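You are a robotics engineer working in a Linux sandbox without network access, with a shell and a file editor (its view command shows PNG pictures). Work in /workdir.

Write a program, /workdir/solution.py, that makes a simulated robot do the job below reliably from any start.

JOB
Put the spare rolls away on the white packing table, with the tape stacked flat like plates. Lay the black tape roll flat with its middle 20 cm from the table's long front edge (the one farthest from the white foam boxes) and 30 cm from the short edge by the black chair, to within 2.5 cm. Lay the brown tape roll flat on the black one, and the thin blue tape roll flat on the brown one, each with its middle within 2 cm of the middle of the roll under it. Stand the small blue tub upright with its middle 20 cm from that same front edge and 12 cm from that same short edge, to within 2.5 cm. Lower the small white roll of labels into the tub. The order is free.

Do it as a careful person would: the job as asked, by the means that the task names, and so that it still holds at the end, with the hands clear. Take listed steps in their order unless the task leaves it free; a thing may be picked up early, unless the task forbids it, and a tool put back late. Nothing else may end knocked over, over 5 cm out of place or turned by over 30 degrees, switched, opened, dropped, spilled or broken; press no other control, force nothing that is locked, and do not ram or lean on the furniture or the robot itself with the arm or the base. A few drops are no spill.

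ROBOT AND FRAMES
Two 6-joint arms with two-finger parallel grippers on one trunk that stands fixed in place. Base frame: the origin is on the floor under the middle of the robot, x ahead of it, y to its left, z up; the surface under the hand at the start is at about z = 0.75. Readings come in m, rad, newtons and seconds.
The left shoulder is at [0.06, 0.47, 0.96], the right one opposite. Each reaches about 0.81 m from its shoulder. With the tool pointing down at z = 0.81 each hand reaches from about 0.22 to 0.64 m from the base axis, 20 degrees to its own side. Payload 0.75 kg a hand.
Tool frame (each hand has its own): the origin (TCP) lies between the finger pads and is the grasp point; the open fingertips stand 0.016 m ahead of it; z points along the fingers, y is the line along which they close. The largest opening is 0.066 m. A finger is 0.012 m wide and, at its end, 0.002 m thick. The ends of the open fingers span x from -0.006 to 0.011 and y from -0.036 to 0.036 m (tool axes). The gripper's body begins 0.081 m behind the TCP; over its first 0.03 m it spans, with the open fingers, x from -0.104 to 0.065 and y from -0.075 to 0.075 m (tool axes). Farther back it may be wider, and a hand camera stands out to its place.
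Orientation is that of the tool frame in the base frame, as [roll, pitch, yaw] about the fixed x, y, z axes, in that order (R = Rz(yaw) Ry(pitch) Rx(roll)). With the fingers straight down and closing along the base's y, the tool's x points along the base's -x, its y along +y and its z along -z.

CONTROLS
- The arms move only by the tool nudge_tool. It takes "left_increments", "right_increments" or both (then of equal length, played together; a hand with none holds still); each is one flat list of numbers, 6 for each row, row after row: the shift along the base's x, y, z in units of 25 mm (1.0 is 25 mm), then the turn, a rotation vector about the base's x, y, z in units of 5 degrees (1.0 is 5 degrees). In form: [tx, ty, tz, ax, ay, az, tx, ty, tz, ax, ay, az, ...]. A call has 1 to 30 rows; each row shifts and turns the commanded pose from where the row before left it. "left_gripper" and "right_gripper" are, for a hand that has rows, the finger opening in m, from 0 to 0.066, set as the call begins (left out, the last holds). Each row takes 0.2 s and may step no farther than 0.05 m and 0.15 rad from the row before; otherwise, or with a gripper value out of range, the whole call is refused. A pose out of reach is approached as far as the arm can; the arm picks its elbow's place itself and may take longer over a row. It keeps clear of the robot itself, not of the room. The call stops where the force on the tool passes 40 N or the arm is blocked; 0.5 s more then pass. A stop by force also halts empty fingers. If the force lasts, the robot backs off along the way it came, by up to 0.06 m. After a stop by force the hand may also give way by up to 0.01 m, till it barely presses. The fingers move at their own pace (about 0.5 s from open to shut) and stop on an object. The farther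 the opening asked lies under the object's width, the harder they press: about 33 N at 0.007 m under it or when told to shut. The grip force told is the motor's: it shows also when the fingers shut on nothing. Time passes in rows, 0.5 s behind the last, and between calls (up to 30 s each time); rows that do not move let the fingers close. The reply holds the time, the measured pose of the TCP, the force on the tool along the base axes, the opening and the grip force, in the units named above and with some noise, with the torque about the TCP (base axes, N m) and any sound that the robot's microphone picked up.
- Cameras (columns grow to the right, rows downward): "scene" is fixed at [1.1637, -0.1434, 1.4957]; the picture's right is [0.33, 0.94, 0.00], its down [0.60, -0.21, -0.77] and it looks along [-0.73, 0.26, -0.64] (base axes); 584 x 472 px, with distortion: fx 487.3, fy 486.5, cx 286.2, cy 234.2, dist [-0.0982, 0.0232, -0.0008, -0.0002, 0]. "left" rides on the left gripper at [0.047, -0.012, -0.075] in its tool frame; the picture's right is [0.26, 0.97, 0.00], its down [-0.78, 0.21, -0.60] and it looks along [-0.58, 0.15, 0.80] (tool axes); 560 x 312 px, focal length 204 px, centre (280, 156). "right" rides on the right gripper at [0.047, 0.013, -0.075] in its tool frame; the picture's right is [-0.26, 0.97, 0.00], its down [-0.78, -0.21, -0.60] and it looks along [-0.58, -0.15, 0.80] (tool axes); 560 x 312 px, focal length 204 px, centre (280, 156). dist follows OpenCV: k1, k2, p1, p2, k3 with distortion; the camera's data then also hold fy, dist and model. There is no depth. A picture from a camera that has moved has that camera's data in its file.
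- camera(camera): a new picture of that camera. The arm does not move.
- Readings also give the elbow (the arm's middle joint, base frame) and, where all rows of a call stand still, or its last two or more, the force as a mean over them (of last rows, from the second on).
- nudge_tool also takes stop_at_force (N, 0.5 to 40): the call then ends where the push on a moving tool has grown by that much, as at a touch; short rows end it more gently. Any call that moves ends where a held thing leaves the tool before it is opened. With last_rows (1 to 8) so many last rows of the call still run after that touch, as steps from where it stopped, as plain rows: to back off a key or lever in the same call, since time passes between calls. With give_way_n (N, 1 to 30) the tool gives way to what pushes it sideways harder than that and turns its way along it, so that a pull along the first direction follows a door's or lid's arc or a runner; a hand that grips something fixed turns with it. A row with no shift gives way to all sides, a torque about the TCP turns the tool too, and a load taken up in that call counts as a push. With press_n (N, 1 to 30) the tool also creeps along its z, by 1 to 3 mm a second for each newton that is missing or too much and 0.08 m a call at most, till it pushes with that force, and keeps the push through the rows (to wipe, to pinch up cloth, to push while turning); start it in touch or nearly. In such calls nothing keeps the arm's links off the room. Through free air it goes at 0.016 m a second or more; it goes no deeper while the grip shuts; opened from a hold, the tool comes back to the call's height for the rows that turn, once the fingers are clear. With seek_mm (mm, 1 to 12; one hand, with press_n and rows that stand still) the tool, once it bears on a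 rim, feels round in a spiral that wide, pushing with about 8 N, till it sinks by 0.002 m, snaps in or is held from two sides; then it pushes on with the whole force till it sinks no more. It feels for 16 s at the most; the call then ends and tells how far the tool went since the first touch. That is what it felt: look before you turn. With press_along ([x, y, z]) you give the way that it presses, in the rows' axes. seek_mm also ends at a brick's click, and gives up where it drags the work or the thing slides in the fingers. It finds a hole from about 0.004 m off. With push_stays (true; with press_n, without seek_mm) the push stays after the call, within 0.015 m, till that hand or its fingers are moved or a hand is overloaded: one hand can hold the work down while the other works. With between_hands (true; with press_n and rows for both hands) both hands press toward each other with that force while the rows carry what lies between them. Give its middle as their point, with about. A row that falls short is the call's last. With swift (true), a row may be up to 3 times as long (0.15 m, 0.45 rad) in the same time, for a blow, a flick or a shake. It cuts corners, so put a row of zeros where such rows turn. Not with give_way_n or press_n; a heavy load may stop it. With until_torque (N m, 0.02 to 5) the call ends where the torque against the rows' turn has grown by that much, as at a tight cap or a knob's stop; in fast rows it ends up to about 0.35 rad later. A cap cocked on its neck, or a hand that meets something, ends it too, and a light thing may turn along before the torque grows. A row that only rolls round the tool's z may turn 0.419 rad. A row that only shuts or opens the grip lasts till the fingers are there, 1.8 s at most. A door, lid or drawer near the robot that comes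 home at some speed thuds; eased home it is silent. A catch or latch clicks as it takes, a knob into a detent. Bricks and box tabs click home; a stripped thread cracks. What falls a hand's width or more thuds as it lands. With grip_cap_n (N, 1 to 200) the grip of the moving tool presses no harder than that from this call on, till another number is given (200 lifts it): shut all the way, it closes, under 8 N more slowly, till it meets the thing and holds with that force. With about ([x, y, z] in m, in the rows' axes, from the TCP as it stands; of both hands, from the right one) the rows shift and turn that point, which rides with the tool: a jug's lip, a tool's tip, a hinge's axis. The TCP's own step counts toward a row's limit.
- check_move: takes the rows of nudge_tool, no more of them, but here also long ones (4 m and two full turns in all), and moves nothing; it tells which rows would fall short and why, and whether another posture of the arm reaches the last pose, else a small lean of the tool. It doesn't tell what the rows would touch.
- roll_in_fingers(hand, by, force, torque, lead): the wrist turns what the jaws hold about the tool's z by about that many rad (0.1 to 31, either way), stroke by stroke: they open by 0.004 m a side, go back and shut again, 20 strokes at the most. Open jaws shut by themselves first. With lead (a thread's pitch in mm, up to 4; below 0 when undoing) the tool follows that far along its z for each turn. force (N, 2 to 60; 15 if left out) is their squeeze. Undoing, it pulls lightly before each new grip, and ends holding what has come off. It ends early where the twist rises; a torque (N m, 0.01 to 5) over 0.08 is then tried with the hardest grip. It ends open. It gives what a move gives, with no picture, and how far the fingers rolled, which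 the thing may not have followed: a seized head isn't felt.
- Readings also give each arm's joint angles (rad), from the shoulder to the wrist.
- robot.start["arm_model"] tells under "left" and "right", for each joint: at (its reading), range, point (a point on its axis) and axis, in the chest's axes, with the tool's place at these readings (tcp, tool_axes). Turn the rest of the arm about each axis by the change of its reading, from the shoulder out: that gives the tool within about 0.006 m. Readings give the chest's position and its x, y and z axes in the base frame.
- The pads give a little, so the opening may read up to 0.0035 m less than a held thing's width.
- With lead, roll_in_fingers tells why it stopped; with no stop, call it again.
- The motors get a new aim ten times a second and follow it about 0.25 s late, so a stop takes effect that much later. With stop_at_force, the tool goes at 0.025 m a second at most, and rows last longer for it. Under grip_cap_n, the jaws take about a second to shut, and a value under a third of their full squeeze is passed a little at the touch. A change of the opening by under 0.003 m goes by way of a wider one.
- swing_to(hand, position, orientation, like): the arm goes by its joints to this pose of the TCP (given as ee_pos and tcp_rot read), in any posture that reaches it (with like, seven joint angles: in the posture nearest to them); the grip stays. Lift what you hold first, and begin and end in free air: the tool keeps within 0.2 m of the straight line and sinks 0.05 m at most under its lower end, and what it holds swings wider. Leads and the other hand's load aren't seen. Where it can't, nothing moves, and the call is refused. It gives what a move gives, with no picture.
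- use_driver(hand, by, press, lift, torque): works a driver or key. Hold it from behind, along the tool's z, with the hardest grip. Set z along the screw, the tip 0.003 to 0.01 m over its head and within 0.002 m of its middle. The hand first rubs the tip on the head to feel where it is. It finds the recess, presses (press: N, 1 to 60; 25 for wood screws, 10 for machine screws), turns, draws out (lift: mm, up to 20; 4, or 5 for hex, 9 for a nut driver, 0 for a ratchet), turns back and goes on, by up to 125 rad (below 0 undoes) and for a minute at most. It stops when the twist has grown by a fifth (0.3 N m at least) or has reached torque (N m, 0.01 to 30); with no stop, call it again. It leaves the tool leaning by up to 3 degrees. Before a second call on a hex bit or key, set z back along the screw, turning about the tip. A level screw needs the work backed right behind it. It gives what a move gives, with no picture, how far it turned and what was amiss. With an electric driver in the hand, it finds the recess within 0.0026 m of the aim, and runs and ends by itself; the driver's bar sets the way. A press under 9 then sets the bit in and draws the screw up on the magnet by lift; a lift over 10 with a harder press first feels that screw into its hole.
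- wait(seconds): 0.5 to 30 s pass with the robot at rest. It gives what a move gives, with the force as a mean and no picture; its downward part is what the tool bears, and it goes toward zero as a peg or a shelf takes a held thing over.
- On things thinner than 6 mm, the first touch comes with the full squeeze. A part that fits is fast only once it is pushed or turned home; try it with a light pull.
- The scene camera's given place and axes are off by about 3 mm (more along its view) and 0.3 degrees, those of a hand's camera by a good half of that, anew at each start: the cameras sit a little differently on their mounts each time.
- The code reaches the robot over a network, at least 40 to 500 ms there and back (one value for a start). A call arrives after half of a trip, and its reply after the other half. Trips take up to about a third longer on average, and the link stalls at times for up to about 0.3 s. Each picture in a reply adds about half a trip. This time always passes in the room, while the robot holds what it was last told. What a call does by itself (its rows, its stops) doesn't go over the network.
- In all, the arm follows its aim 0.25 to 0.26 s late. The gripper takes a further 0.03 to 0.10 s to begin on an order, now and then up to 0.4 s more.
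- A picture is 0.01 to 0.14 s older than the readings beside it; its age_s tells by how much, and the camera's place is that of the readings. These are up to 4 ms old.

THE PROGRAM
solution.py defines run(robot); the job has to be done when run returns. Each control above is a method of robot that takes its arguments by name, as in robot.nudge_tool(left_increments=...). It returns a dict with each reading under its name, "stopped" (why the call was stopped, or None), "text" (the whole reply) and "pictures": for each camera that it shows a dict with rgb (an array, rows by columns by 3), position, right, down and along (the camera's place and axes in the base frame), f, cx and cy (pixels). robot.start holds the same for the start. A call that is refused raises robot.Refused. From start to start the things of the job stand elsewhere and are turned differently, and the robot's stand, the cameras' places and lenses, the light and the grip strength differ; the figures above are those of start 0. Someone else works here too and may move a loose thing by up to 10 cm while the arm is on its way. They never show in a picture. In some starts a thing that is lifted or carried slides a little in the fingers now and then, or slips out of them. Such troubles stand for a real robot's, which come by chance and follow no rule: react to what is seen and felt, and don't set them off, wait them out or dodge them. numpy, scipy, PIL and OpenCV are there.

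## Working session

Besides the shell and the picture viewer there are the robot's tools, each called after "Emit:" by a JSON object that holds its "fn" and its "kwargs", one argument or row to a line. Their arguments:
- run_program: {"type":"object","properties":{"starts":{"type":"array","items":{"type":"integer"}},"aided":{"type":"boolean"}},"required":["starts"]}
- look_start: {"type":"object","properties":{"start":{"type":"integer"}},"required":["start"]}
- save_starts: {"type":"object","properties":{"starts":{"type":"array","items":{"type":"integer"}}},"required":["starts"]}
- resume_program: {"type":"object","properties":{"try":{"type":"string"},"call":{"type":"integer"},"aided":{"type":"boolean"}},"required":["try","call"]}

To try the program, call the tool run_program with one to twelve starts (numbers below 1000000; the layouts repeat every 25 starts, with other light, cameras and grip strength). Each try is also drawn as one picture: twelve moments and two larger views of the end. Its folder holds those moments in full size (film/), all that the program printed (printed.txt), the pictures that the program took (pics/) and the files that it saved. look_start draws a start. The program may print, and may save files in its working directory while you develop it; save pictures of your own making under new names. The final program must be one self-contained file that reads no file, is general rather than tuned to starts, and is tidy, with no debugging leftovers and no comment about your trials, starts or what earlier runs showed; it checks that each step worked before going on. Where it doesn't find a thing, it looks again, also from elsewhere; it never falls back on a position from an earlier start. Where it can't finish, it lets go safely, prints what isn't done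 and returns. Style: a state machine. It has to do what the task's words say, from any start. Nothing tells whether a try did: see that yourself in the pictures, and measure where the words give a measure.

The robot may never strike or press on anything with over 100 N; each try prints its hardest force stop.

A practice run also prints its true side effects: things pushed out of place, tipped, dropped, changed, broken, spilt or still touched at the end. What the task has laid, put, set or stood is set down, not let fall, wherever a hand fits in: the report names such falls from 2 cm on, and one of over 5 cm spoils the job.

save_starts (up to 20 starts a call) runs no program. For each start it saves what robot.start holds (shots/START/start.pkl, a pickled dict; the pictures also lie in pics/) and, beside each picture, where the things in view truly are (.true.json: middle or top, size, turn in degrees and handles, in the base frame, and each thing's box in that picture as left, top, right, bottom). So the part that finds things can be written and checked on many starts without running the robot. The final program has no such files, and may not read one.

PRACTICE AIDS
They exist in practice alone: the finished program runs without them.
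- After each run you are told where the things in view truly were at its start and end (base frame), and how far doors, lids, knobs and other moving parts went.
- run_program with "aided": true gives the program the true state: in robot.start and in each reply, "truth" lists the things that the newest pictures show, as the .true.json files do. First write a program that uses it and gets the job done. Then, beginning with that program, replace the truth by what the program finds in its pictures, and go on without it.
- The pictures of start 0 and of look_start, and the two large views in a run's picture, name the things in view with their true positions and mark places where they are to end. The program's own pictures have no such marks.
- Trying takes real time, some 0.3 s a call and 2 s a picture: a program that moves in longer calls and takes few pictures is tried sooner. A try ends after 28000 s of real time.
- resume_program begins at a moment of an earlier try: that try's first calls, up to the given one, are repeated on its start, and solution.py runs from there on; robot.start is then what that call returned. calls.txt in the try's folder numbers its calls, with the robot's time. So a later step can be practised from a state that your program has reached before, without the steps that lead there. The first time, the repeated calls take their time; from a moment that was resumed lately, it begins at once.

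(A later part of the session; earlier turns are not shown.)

```bash
cd /workdir; sed -n 1320,1689p solution.py
```

```text
        """Where a hand camera's picture shows a resting thing, or None if it is not about there."""
        spread = LEANING if known.is_propped else RESTING
        seen = fit_close_up(picture, known, self.others(known.shape), flat_shifts(0.02, 0.004), spread)
        return seen if seen.quality > DOUBTFUL and seen.offset_from(known.centre) < 0.02 else None

    def grip_is_right(self):
        shape = self.move.thing.shape
        width = 2 * shape.radius if shape is LABELS else shape.wall
        return max(width - 0.007, 0.0007) < self.move.arm.gap < width + 0.011

    def check_hold(self):
        """Measure how the thing sits in the fingers. The picture taken, or None if it is gone."""
        move, arm = self.move, self.move.arm
        picture = arm.picture()
        tool, guess = arm.pose, self.in_hand()
        below = [other for other in self.others(self.held) if other.top < guess.centre[2]]
        seen = fit_close_up(picture, guess, below, np.zeros((1, 3)), HELD, tool)
        if seen.quality < SURE:
            slides = SLIDES @ tool[:3, :3].T
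            swung = [guess.moved(turn(angle * tool[:3, 1]), tool[:3, 3]) for angle in SWINGS]
            slid = best_first(fit_close_up(picture, thing, below, slides, SLID, tool) for thing in swung)[0]
            seen = slid if slid.quality > seen.quality + 0.15 else seen
        if seen.quality > DOUBTFUL:
            move.hold = np.linalg.inv(seen.pose) @ tool
        if not self.grip_is_right():
            return None
        picture.cover(picture.hidden, self.in_hand().hull(), 4)
        return picture

    # -- knowing what is left to do

    def goal_for(self, shape):
        """Where a shape is to end, or None while what it is to rest on is not in place."""
        if shape in SUPPORT:
            under = SUPPORT[shape]
            return Goal.upon(shape, self.things[under]) if self.is_placed(under) else None
        goal = Goal(shape, self.table.spot(*ON_TABLE[shape]))
        if shape is TUB and LABELS in self.things:
            ends = np.array([goal.foot, self.things[LABELS].centre])
            bringer = min(self.arms, key=lambda arm: np.linalg.norm(ends - arm.shoulder, axis=1).max())
            goal.best_yaw = bringer.crosswise(goal.foot)
        return goal

    def is_placed(self, shape):
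        thing, goal = self.things.get(shape), self.table and self.goal_for(shape)
        if not thing or not goal:
            return False
        may_move = self.exacting and not self.on_top_of(thing)
        if may_move and shape in self.fallen:
            return False
        if shape is LABELS:
            return rests_on(thing, goal.under)
        may_improve = may_move and self.tries[shape] < MOST_TRIES / 3
        return (thing.lean < 0.1 and abs(thing.foot - goal.foot[2]) < 0.012
                and thing.offset_from(goal.foot) < (WANTED_MISS if may_improve else ALLOWED_MISS))

    def on_top_of(self, thing):
        return [other for other in self.others(thing.shape) if lies_over(other, thing)]

    def in_the_way(self, goal):
        """The things that take up the room at a goal, other than the one that is to bear it."""
        room = goal.thing(self.table.yaw + np.pi / 2)
        bearer = goal.under.shape if goal.under else None
        return [other for other in self.others(goal.shape)
                if other.shape is not bearer and room.gap_to(other) < 0.008]

    def plan(self, thing, goal):
        poses = [thing]
        if thing.shape.is_round and thing.is_tipped:
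            poses.append(replace(thing, axes=thing.axes * [1, -1, -1]))
        moves = (plan_move(self.arms, pose, goal, self.surroundings(), self.failed_grasps) for pose in poses)
        return min(filter(None, moves), key=lambda move: move.cost, default=None)

    def waiting_spots(self, shape, near):
        """Free places close to some points that leave the goals free."""
        keep_free = [Goal(s, self.table.spot(*spot)).thing(yaw) for s, spot in ON_TABLE.items()
                     for yaw in (0, np.pi / 2) if s is not shape]
        return free_spots(shape, self.table, self.surroundings(), keep_free, near)

    def plan_first(self, thing, ways):
        """The first move of the easiest of the ways, each of which is a list of goals."""
        best, least = None, np.inf
        for way in ways:
            moves, cost, now = [], 3 * thing.offset_from(way[0].foot), thing
            for goal in way:
                move = self.plan(now, goal)
                if not move or (cost := cost + move.cost) > least:
                    break
                moves.append(move)
                now = goal.thing(move.yaw)
            else:
                best, least = moves[0], cost
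        return best

    def plan_aside(self, thing, *goals):
        """A move to a free spot from which the goals can then be reached."""
        near = [thing.centre] + [goal.foot for goal in goals] * 2
        return self.plan_first(thing, [[spot, *goals] for spot in self.waiting_spots(thing.shape, near)])

    def plan_turn(self, thing):
        """A move that lays a tipped roll square to an arm, which can then stand it up."""
        heading = np.arctan2(thing.axes[1, 2], thing.axes[0, 2])
        spots = self.waiting_spots(thing.shape, [thing.centre]) if thing.is_tipped else []
        return self.plan_first(thing, [
            [replace(spot, posture=thing.axes, best_yaw=arm.crosswise(spot.foot) - heading), spot]
            for spot in spots for arm in self.arms])

    def possible_moves(self):
        """Moves straight to a goal first, then those that make one possible."""
        may_move = [shape for shape in ORDER if shape in self.things and self.tries[shape] < MOST_TRIES]
        due = [(self.things[shape], self.goal_for(shape)) for shape in may_move
               if self.goal_for(shape) and not self.is_placed(shape)]
        for thing, goal in due:
            if not self.on_top_of(thing) + self.in_the_way(goal):
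                yield self.plan(thing, goal) or self.plan_aside(thing, goal) or self.plan_turn(thing)
        for thing, goal in due:
            close = [other for other in self.others(thing.shape)
                     if not self.is_placed(other.shape) and other.gap_to(thing) < 0.05]
            for other in self.on_top_of(thing) + self.in_the_way(goal) or close:
                while self.on_top_of(other):
                    other = max(self.on_top_of(other), key=lambda upper: upper.top)
                if other.shape in may_move:
                    yield self.plan_aside(other)

    def aim_held(self, goals):
        """Take the first of the goals at which the hand can set down what it holds."""
        move, arm = self.move, self.move.arm
        for goal in goals:
            if goal and not self.in_the_way(goal):
                yaws, cost = place_costs(arm, goal, move.hold[None], arm.pose[None], self.surroundings())
                if np.isfinite(cost.min()):
                    move.goal, move.yaw = goal, yaws[np.argmin(cost)]
                    return True
        return False

    def unseen(self):
        seen = [thing.shape for thing in self.things.values() if thing.shown and thing.quality > FOUND]
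        return [shape for shape in SHAPES if shape not in seen]

    # -- the states

    def survey(self):
        """With the arms parked, find the things and the table."""
        for arm in self.arms:
            if not any(arm.park() for _ in range(4)):
                return self.finish
        for _ in range(2):
            picture = self.scene_picture()
            self.things = find_things(picture, self.table, SHAPES, self.things)
            self.table = self.table or find_table([picture], self.things.values())
            if self.table:
                self.clutter = find_clutter(picture, self.table, self.things.values())
                if not self.unseen():
                    return self.choose
        return self.search

    def search(self):
        """Look with the hand cameras for what the scene camera does not show."""
        scene, missing = self.scene_picture(), self.unseen()
        for arm in self.arms:
            for waist, out in ((0.9, 0.3), (1.1, 0.48), (0.55, 0.48), (0.2, 0.3)):
                if self.table and not missing:
                    break
                arm.travel(arm.pointing_down(-arm.outward * waist, out, TRAVEL_Z))
                picture = self.look(arm)
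                known = {shape: thing for shape, thing in self.things.items() if shape not in missing}
                for shape, thing in find_things(picture, self.table, missing, known).items():
                    if shape in missing and thing.quality > FOUND and picture.is_close_to(thing, 0.5):
                        self.things[shape] = replace(thing, shown=0.0)
                        missing.remove(shape)
                self.table = self.table or find_table([scene, picture], self.things.values())
            arm.park()
        if not self.table:
            return self.finish
        self.clutter = find_clutter(scene, self.table, self.things.values())
        return self.choose

    def choose(self):
        """Pick the next move; when none is left, see whether what lies well enough opens one up."""
        self.move = next(filter(None, self.possible_moves()), None)
        if self.move:
            thing = self.move.thing
            self.things[thing.shape] = thing
            self.tries[thing.shape] += 1
            return self.approach
        if self.exacting:
            self.exacting = False
            return self.choose
        return self.finish

    def approach(self):
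        """Bring the open hand above the thing, and check that everything still lies as planned."""
        move = self.move
        view = shifted(backed_off(move.grasp, HOVER), 0.025 * move.grasp[:3, 0])
        arrived = move.arm.grip(OPENING[move.thing.shape]) and move.arm.travel(view)
        return self.descend if arrived and not self.scene_changed() else self.withdraw

    def descend(self):
        """Bring the fingers round the thing, with a look before each stage and one at the end."""
        move, arm = self.move, self.move.arm
        shape = move.thing.shape
        steepness = max(-move.grasp[2, 2], 0.5)
        tips_above = min((move.thing.top + 0.03 - move.grasp[2, 3]) / steepness, HOVER)
        for _ in range(7):
            seen = self.locate(self.look(arm), self.things[shape])
            shaded = not seen or np.linalg.norm(arm.miss(move.grasp)) < 0.03
            if shape is LABELS and move.thing.is_tipped and shaded:
                seen = move.thing       # in the hand's shade its side looks like the table
            if not seen:
                break
            move.thing = seen
            aside, across, ahead = arm.miss(move.grasp) @ move.grasp[:3, :3]
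            in_line = max(abs(aside), abs(across)) < (0.003 if shape is LABELS else 0.005)
            if in_line and abs(ahead) < 0.004:
                return self.grip
            if ahead > tips_above + 0.01 or (not in_line and ahead > 0.02):
                moved = arm.settle(backed_off(move.grasp, tips_above))
            else:
                moved = arm.go(move.grasp, pace=0.01, free=False)
                moved = moved and arm.miss(move.grasp) @ move.grasp[:3, 2] < 0.009 and arm.settle(move.grasp)
            if not moved:
                break
        self.failed_grasps.append(move.grasp)
        return self.withdraw

    def grip(self):
        """Shut the fingers; their gap tells whether they have the thing."""
        move, arm = self.move, self.move.arm
        arm.grip(0.0)
        if not self.grip_is_right():
            self.failed_grasps.append(move.grasp)
            return self.release
        centred = shifted(arm.pose, arm.pose[:3, 1] * (arm.miss(move.grasp) @ arm.pose[:3, 1]))
        move.hold = move.hold @ np.linalg.inv(move.grasp) @ centred
        self.held, self.set_downs = move.thing.shape, 0
        del self.things[self.held]
        return self.lift

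    def lift(self):
        """Raise the thing a little and see that it came along."""
        arm = self.move.arm
        arm.go(shifted(arm.pose, UP * 0.03), pace=0.01)
        return self.carry if self.check_hold() else self.lost

    def carry(self):
        """Take the thing to its goal or, if that is no longer fit for it, to a free spot."""
        move = self.move
        self.set_downs += 1
        goals = [self.goal_for(self.held) if move.goal.final else move.goal]
        if self.set_downs > MOST_SET_DOWNS / 2 or not self.aim_held(goals):
            spots = [replace(spot, posture=move.goal.posture)
                     for spot in self.waiting_spots(self.held, [self.in_hand().centre])]
            if self.set_downs > MOST_SET_DOWNS or not self.aim_held(spots):
                return self.put_back
        arrived = move.arm.go(*route(move, self.surroundings()), pace=0.03)
        if not arrived:
            return self.carry if self.check_hold() else self.lost
        return self.align

    def align(self):
        """Above the goal, check the grip and what the thing is to rest on."""
        move, arm = self.move, self.move.arm
        picture = self.check_hold()
        if not picture:
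            return self.lost
        if self.scene_changed():
            return self.carry
        under = move.goal.under
        if under and in_view(self.look(arm, picture), under, self.others(under.shape)) > 0.3:
            seen = self.locate(picture, under)
            if seen:
                move.goal = Goal.upon(self.held, seen)
        above = under.top if under else TABLE_Z
        settled = arm.settle(shifted(move.place, UP * (above + 0.014 - move.goal.foot[2])))
        if not self.grip_is_right():
            return self.lost
        return self.lower if settled else self.rise

    def lower(self):
        """Go down in steps till the hand no longer follows: the thing then rests."""
        move, arm = self.move, self.move.arm
        above = -arm.miss(move.place)[2]
        for height in [*np.arange(above - 0.03, 0.015, -0.03), 0.005, -0.002, -0.008, -0.014, -0.02]:
            moved = arm.go(shifted(move.place, UP * height), pace=0.008, free=False)
            if not self.grip_is_right():
                return self.lost
            before, above = above, -arm.miss(move.place)[2]
            if not moved or above - height > 0.014 or (height < -0.005 and before - above < 0.003):
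                return self.check_rest if above < 0.009 else self.rise
        return self.rise

    def rise(self):
        """The thing did not come to rest where it should: lift it and look again."""
        move, arm = self.move, self.move.arm
        top = move.goal.under.top if move.goal.under else TABLE_Z
        arm.go(shifted(arm.pose, UP * max(top + 0.03 - self.in_hand().foot, 0.015)), pace=0.01)
        if not self.check_hold():
            return self.lost
        self.scene_changed()
        return self.carry

    def check_rest(self):
        """Before letting go of a tape roll, measure with the scene camera where it lies."""
        move, arm = self.move, self.move.arm
        if move.goal.final and self.held in TAPES and self.set_downs < 3:
            goal = self.goal_for(self.held)
            seen = fit_near(self.scene_picture(), move.goal.thing(), self.others(self.held), 0.025)
            if seen.quality > SURE and seen.shown > 0.5 and seen.offset_from(goal.foot) > 0.007:
                self.set_downs += 1
                move.goal.foot = move.goal.foot + (goal.foot - seen.centre) * [1, 1, 0]
                arm.go(shifted(arm.pose, UP * 0.012), pace=0.008)
                return self.lower if arm.settle(shifted(move.place, UP * 0.012)) else self.rise
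        return self.release

    def put_back(self):
        """There is no place for the thing: take it back to where it was picked up."""
        move, arm = self.move, self.move.arm
        foot = np.r_[move.thing.centre[:2], move.thing.foot]
        move.goal, move.yaw = Goal(self.held, foot, final=False, posture=move.thing.axes), 0.0
        arm.go(arm.high_above(arm.pose), arm.high_above(move.place), shifted(move.place, 0.02 * UP))
        arm.go(shifted(move.place, -0.004 * UP), pace=0.008, free=False)
        return self.release

    def release(self):
        """Open the fingers; tips that reach as low as the thing are first eased off what lies below."""
        move, arm = self.move, self.move.arm
        if self.held:
            if np.vstack(arm.finger_parts())[:, 2].min() < self.in_hand().foot + 0.008:
                arm.go(shifted(arm.pose, UP * 0.003), free=False)
            self.things[self.held] = move.goal.thing(move.yaw)
            self.fallen.discard(self.held)
            self.held = None
        arm.grip(OPENING[move.thing.shape])
        return self.withdraw

    def lost(self):
        """The thing slipped out; the next survey looks for it."""
        self.fallen.add(self.held)
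        self.held = None
        self.move.arm.grip(OPENING[self.move.thing.shape])
        return self.withdraw

    def withdraw(self):
        """Draw the open fingers back; the next survey checks what came of the move."""
        arm = self.move.arm
        if arm.pose[2, 3] < TRAVEL_Z - 0.08:
            arm.go(backed_off(arm.pose, 0.06), pace=0.015)
        return self.survey

    def finish(self):
        """Tell what is not done. Nothing is held by now."""
        if not all(arm.parked for arm in self.arms):
            print("Not done: an arm could not be drawn clear of the table.")
        for shape in ORDER:
            if not self.table:
                print(f"Not done: the {shape.name} has no place, as the table's edges were not found.")
            elif shape not in self.things:
                print(f"Not done: the {shape.name} was not found.")
            elif not self.is_placed(shape):
                print(f"Not done: the {shape.name} is not in its place.")
            elif shape in self.fallen:
                print(f"Not done: the {shape.name} fell into its place and could not be set down anew.")
        return None


def run(robot):
    job = Job(robot)
    state = job.survey
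    while state:
        state = state()
```

```bash
cd /workdir; for d in runs/029_*; do echo "== $d"; ls $d/pics | grep png | sed -e 's/.png//' -e 's/_scene/S/' -e 's/_left/l/' -e 's/_right/r/' | sed 's/^0*//' | tr '\n' ' '; echo; done; cat tmp/mont.py
```

```text
== runs/029_start400
l r S 7S 13S 14r 16r 19r 23r 26r 27S 33S 40S 45S 46r 48r 52r 55r 58r 59S 67S 74S 79S 80r 82r 85r 89r 91r 92S 104S 110S 111r 114r 117r 121r 123r 124S 139S 144S 145l 147l 150l 153l 156l 157S 162S 171S 
== runs/029_start401
l r S 7S 12S 13l 15l 20l 23l 26l 27S 32S 39S 45S 46r 49r 53r 56r 59r 60S 65S 72S 77S 78r 81r 85r 91S 96S 97r 99r 102r 106r 108r 109S 125S 131S 132r 135r 138r 142r 144r 145S 158S 162S 163l 166l 169l 172l 175l 176S 184S 192S 
== runs/029_start402
l r S 7S 13S 14l 16l 20l 23l 26l 27S 32S 39S 44S 45r 47r 51r 54r 57r 58S 63S 70S 75S 76r 78r 84S 90S 91r 94r 97r 101r 103r 104S 115S 121S 122r 127r 130r 134r 136r 137S 150S 154S 155l 157l 160l 163l 166l 167S 172S 180S 
== runs/029_start403
l r S 7S 13S 14l 17l 21l 24l 27l 28S 35S 43S 50S 56S 57l 60l 64l 67l 70l 71S 77S 84S 90S 91r 97S 103S 104l 108l 111l 115l 117l 118S 134S 140S 141r 144r 147r 150r 153r 154S 167S 171S 172l 174l 177l 180l 182l 183S 189S 196S 
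== runs/029_start404
l r S 7S 13S 14l 16l 21l 25l 28l 29S 35S 43S 48S 49r 51r 55r 59r 62r 63S 69S 77S 82S 83r 85r 89r 92r 95r 96S 109S 115S 116r 119r 122r 126r 128r 129S 143S 147S 148l 150l 154l 158l 160l 161S 166S 175S 
== runs/029_start405
l r S 7S 13S 14l 17l 23l 27l 29l 31S 36S 44S 49S 50r 53r 58r 62r 64r 65S 72S 80S 85S 86r 89r 94r 97r 100r 101S 112S 117S 118r 122r 125r 129r 131r 132S 145S 150S 151l 154l 157l 160l 163l 164S 169S 177S 
== runs/029_start406
l r S 7S 13S 14l 17l 21l 24l 27l 28S 33S 40S 45S 46l 48l 52l 55l 58l 59S 65S 72S 78S 79l 81l 84l 88l 90l 91S 105S 110S 111l 113l 116l 120l 122l 123S 138S 142S 143l 145l 148l 151l 154l 155S 160S 168S 
== runs/029_start407
l r S 7S 12S 13l 15l 22S 27S 28l 30l 34l 37l 40l 41S 48S 56S 61S 62r 64r 68r 71r 74r 75S 80S 87S 92S 93r 95r 98r 102r 104r 105S 118S 124S 125r 127r 130r 134r 136r 142S 146S 147r 150r 153r 156r 159r 160S 173S 177S 178l 180l 183l 186l 189l 190S 195S 202S 
== runs/029_start408
l r S 7S 13S 14l 16l 20l 23l 26l 27S 32S 39S 45S 46l 48l 51l 55l 58l 59S 64S 71S 76S 77r 79r 82r 86r 89r 90S 103S 109S 110r 112r 115r 119r 121r 122S 136S 141S 142l 144l 147l 150l 153l 154S 159S 167S 
== runs/029_start409
l r S 8S 14S 15l 17l 24S 29S 30l 33l 38l 42l 44l 45S 50S 57S 62S 63l 65l 68l 72l 75l 76S 81S 88S 93S 94l 96l 99l 103l 105l 106S 119S 124S 125l 128l 131l 135l 137l 138S 156S 160S 161l 164l 168l 171l 174l 175S 180S 187S 
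== runs/029_start410
l r S 7S 13S 14l 16l 20l 23l 26l 27S 32S 40S 46S 47l 49l 53l 56l 59l 60S 65S 72S 77S 78r 80r 83r 87r 90r 91S 105S 111S 112r 114r 117r 121r 123r 124S 138S 142S 143l 145l 148l 151l 154l 155S 160S 168S 
== runs/029_start411
l r S 7S 13S 14l 17l 24S 29S 30l 32l 36l 40l 42l 43S 48S 56S 62S 63l 65l 69l 72l 75l 76S 83S 90S 95S 96r 99r 102r 106r 108r 109S 120S 126S 127r 130r 133r 137r 139r 140S 153S 157S 158l 160l 163l 166l 169l 170S 175S 182S 
import sys,cv2,numpy as np,os
def mont(ims,cols,out,labels=None,scale=1):
    ims=[cv2.imread(i) if isinstance(i,str) else i.copy() for i in ims]
    if scale!=1: ims=[cv2.resize(i,None,fx=scale,fy=scale,interpolation=cv2.INTER_AREA if scale<1 else cv2.INTER_CUBIC) for i in ims]
    h=max(i.shape[0] for i in ims); w=max(i.shape[1] for i in ims)
    rows=(len(ims)+cols-1)//cols
    M=np.zeros((rows*h,cols*w,3),np.uint8)
    for k,i in enumerate(ims):
        if labels: cv2.putText(i,str(labels[k]),(3,14),0,0.5,(0,255,255),1)
        M[k//cols*h:k//cols*h+i.shape[0],k%cols*w:k%cols*w+i.shape[1]]=i
    cv2.imwrite(out,M)
if __name__=='__main__':
    cols=int(sys.argv[1]); sc=float(sys.argv[2]); fs=sys.argv[3:]
    mont(fs,cols,'/workdir/tmp/m.png',[os.path.basename(f) for f in fs],sc)
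```

```bash
cd /workdir; p() { printf "runs/029_start%s/pics/%03d_scene.png " $1 $2; }; python3 tmp/mont.py 4 0.66 $(p 401 72; p 401 91; p 402 70; p 402 84; p 403 84; p 403 97; p 407 7; p 407 22; p 409 8; p 409 24; p 411 7; p 411 24; p 407 118; p 407 142; p 403 43; p 403 50); cp tmp/m.png tmp/extra029.png
```

```text
(no output)
```

View /workdir/tmp/extra029.png

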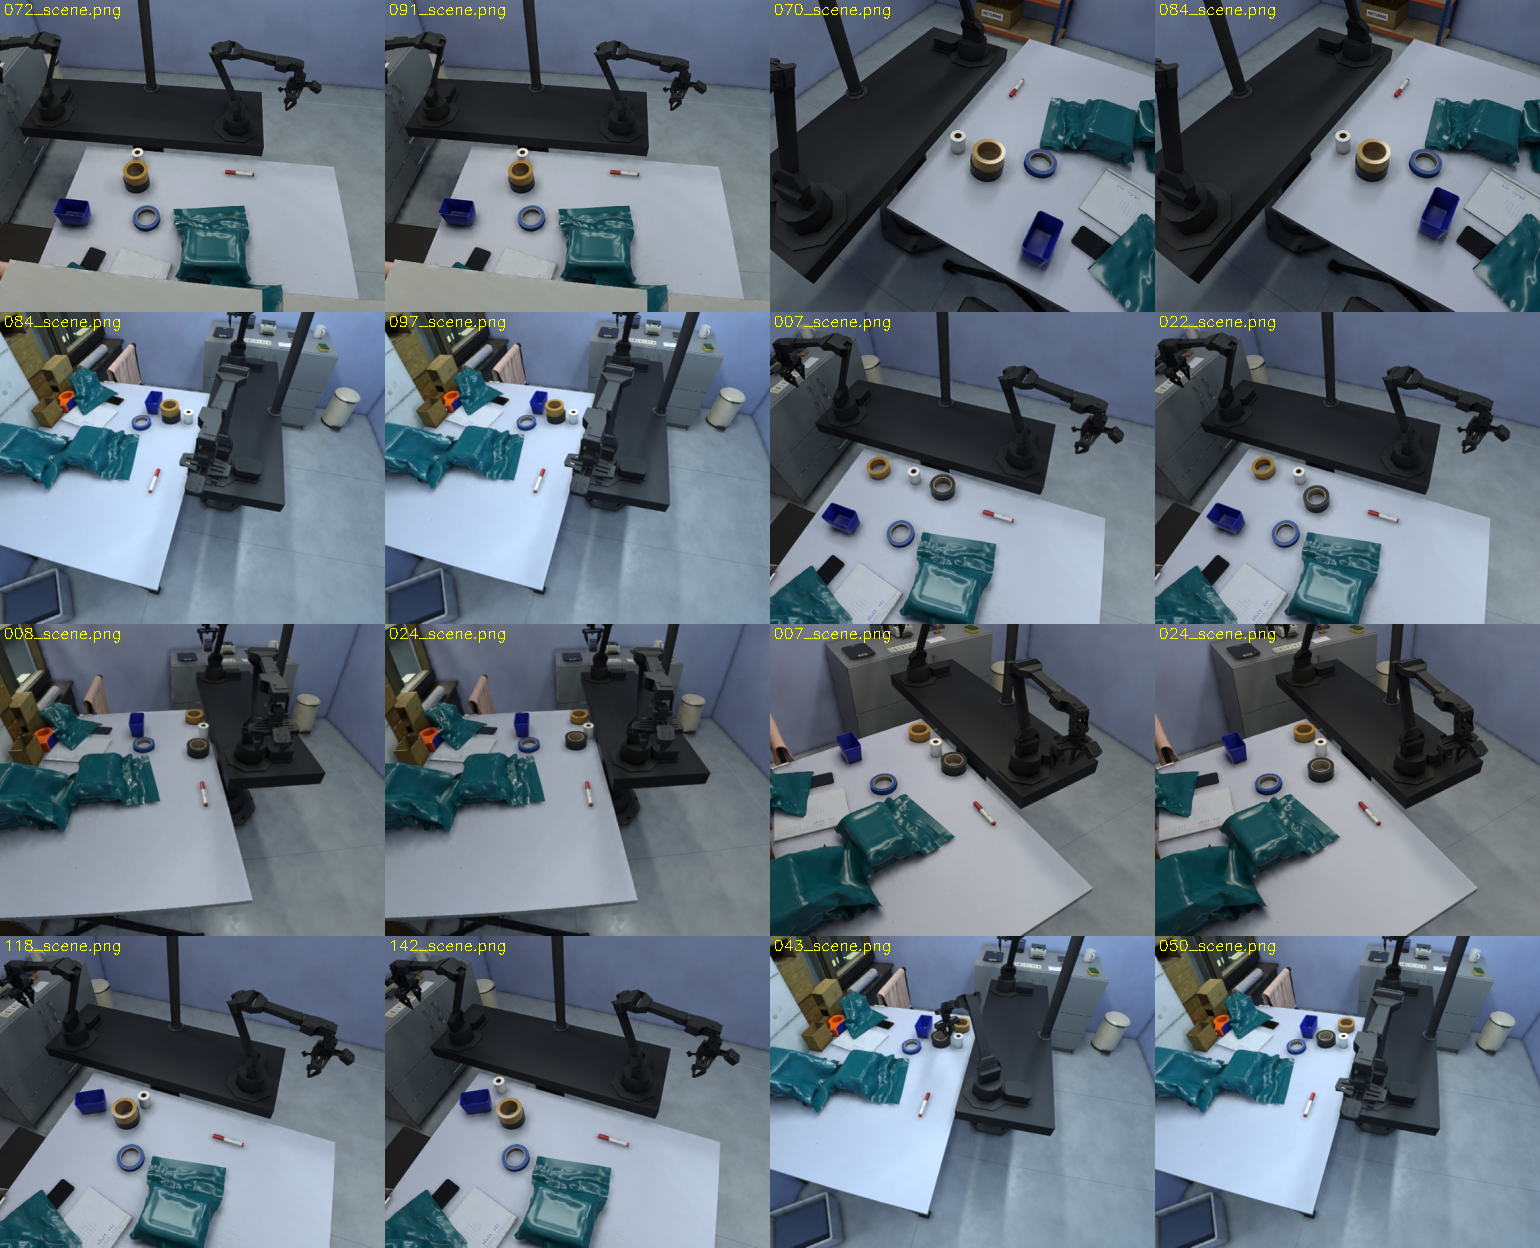

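```bash
cd /workdir; r() { printf "runs/029_start%s/pics/%03d_right.png " $1 $2; }; python3 tmp/mont.py 3 0.85 $(r 407 130; r 407 134; r 407 136; r 401 78; r 401 81; r 401 85; r 401 97; r 401 102;  r 403 91); cp tmp/m.png tmp/extra029b.png; sed -n 66,86p runs/029_start401/calls.txt | tr '\n' ';'; echo; sed -n 108,126p runs/029_start407/calls.txt | tr '\n' ';'
```

```text
66 102.2 s camera;67 102.5 s camera;68 104.2 s nudge_tool;69 105.1 s nudge_tool;70 105.2 s camera;71 106.9 s nudge_tool;72 107.7 s nudge_tool;73 107.8 s camera;74 109.4 s nudge_tool;75 110.8 s nudge_tool;76 116.2 s nudge_tool;77 117.0 s nudge_tool;78 117.1 s camera;79 118.9 s nudge_tool;80 124.7 s nudge_tool;81 125.9 s nudge_tool;82 126.0 s camera;83 126.3 s camera;84 128.1 s nudge_tool;85 128.2 s camera;86 130.1 s nudge_tool;
108 171.2 s nudge_tool;109 172.1 s nudge_tool;110 172.2 s camera;111 174.2 s nudge_tool;112 175.8 s nudge_tool;113 176.0 s camera;114 180.7 s nudge_tool;115 180.8 s camera;116 183.1 s nudge_tool;117 184.3 s nudge_tool;118 189.2 s nudge_tool;119 190.1 s nudge_tool;120 190.3 s camera;121 192.5 s nudge_tool;122 197.6 s nudge_tool;123 198.8 s nudge_tool;124 199.0 s camera;125 199.5 s camera;126 201.6 s nudge_tool;
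```

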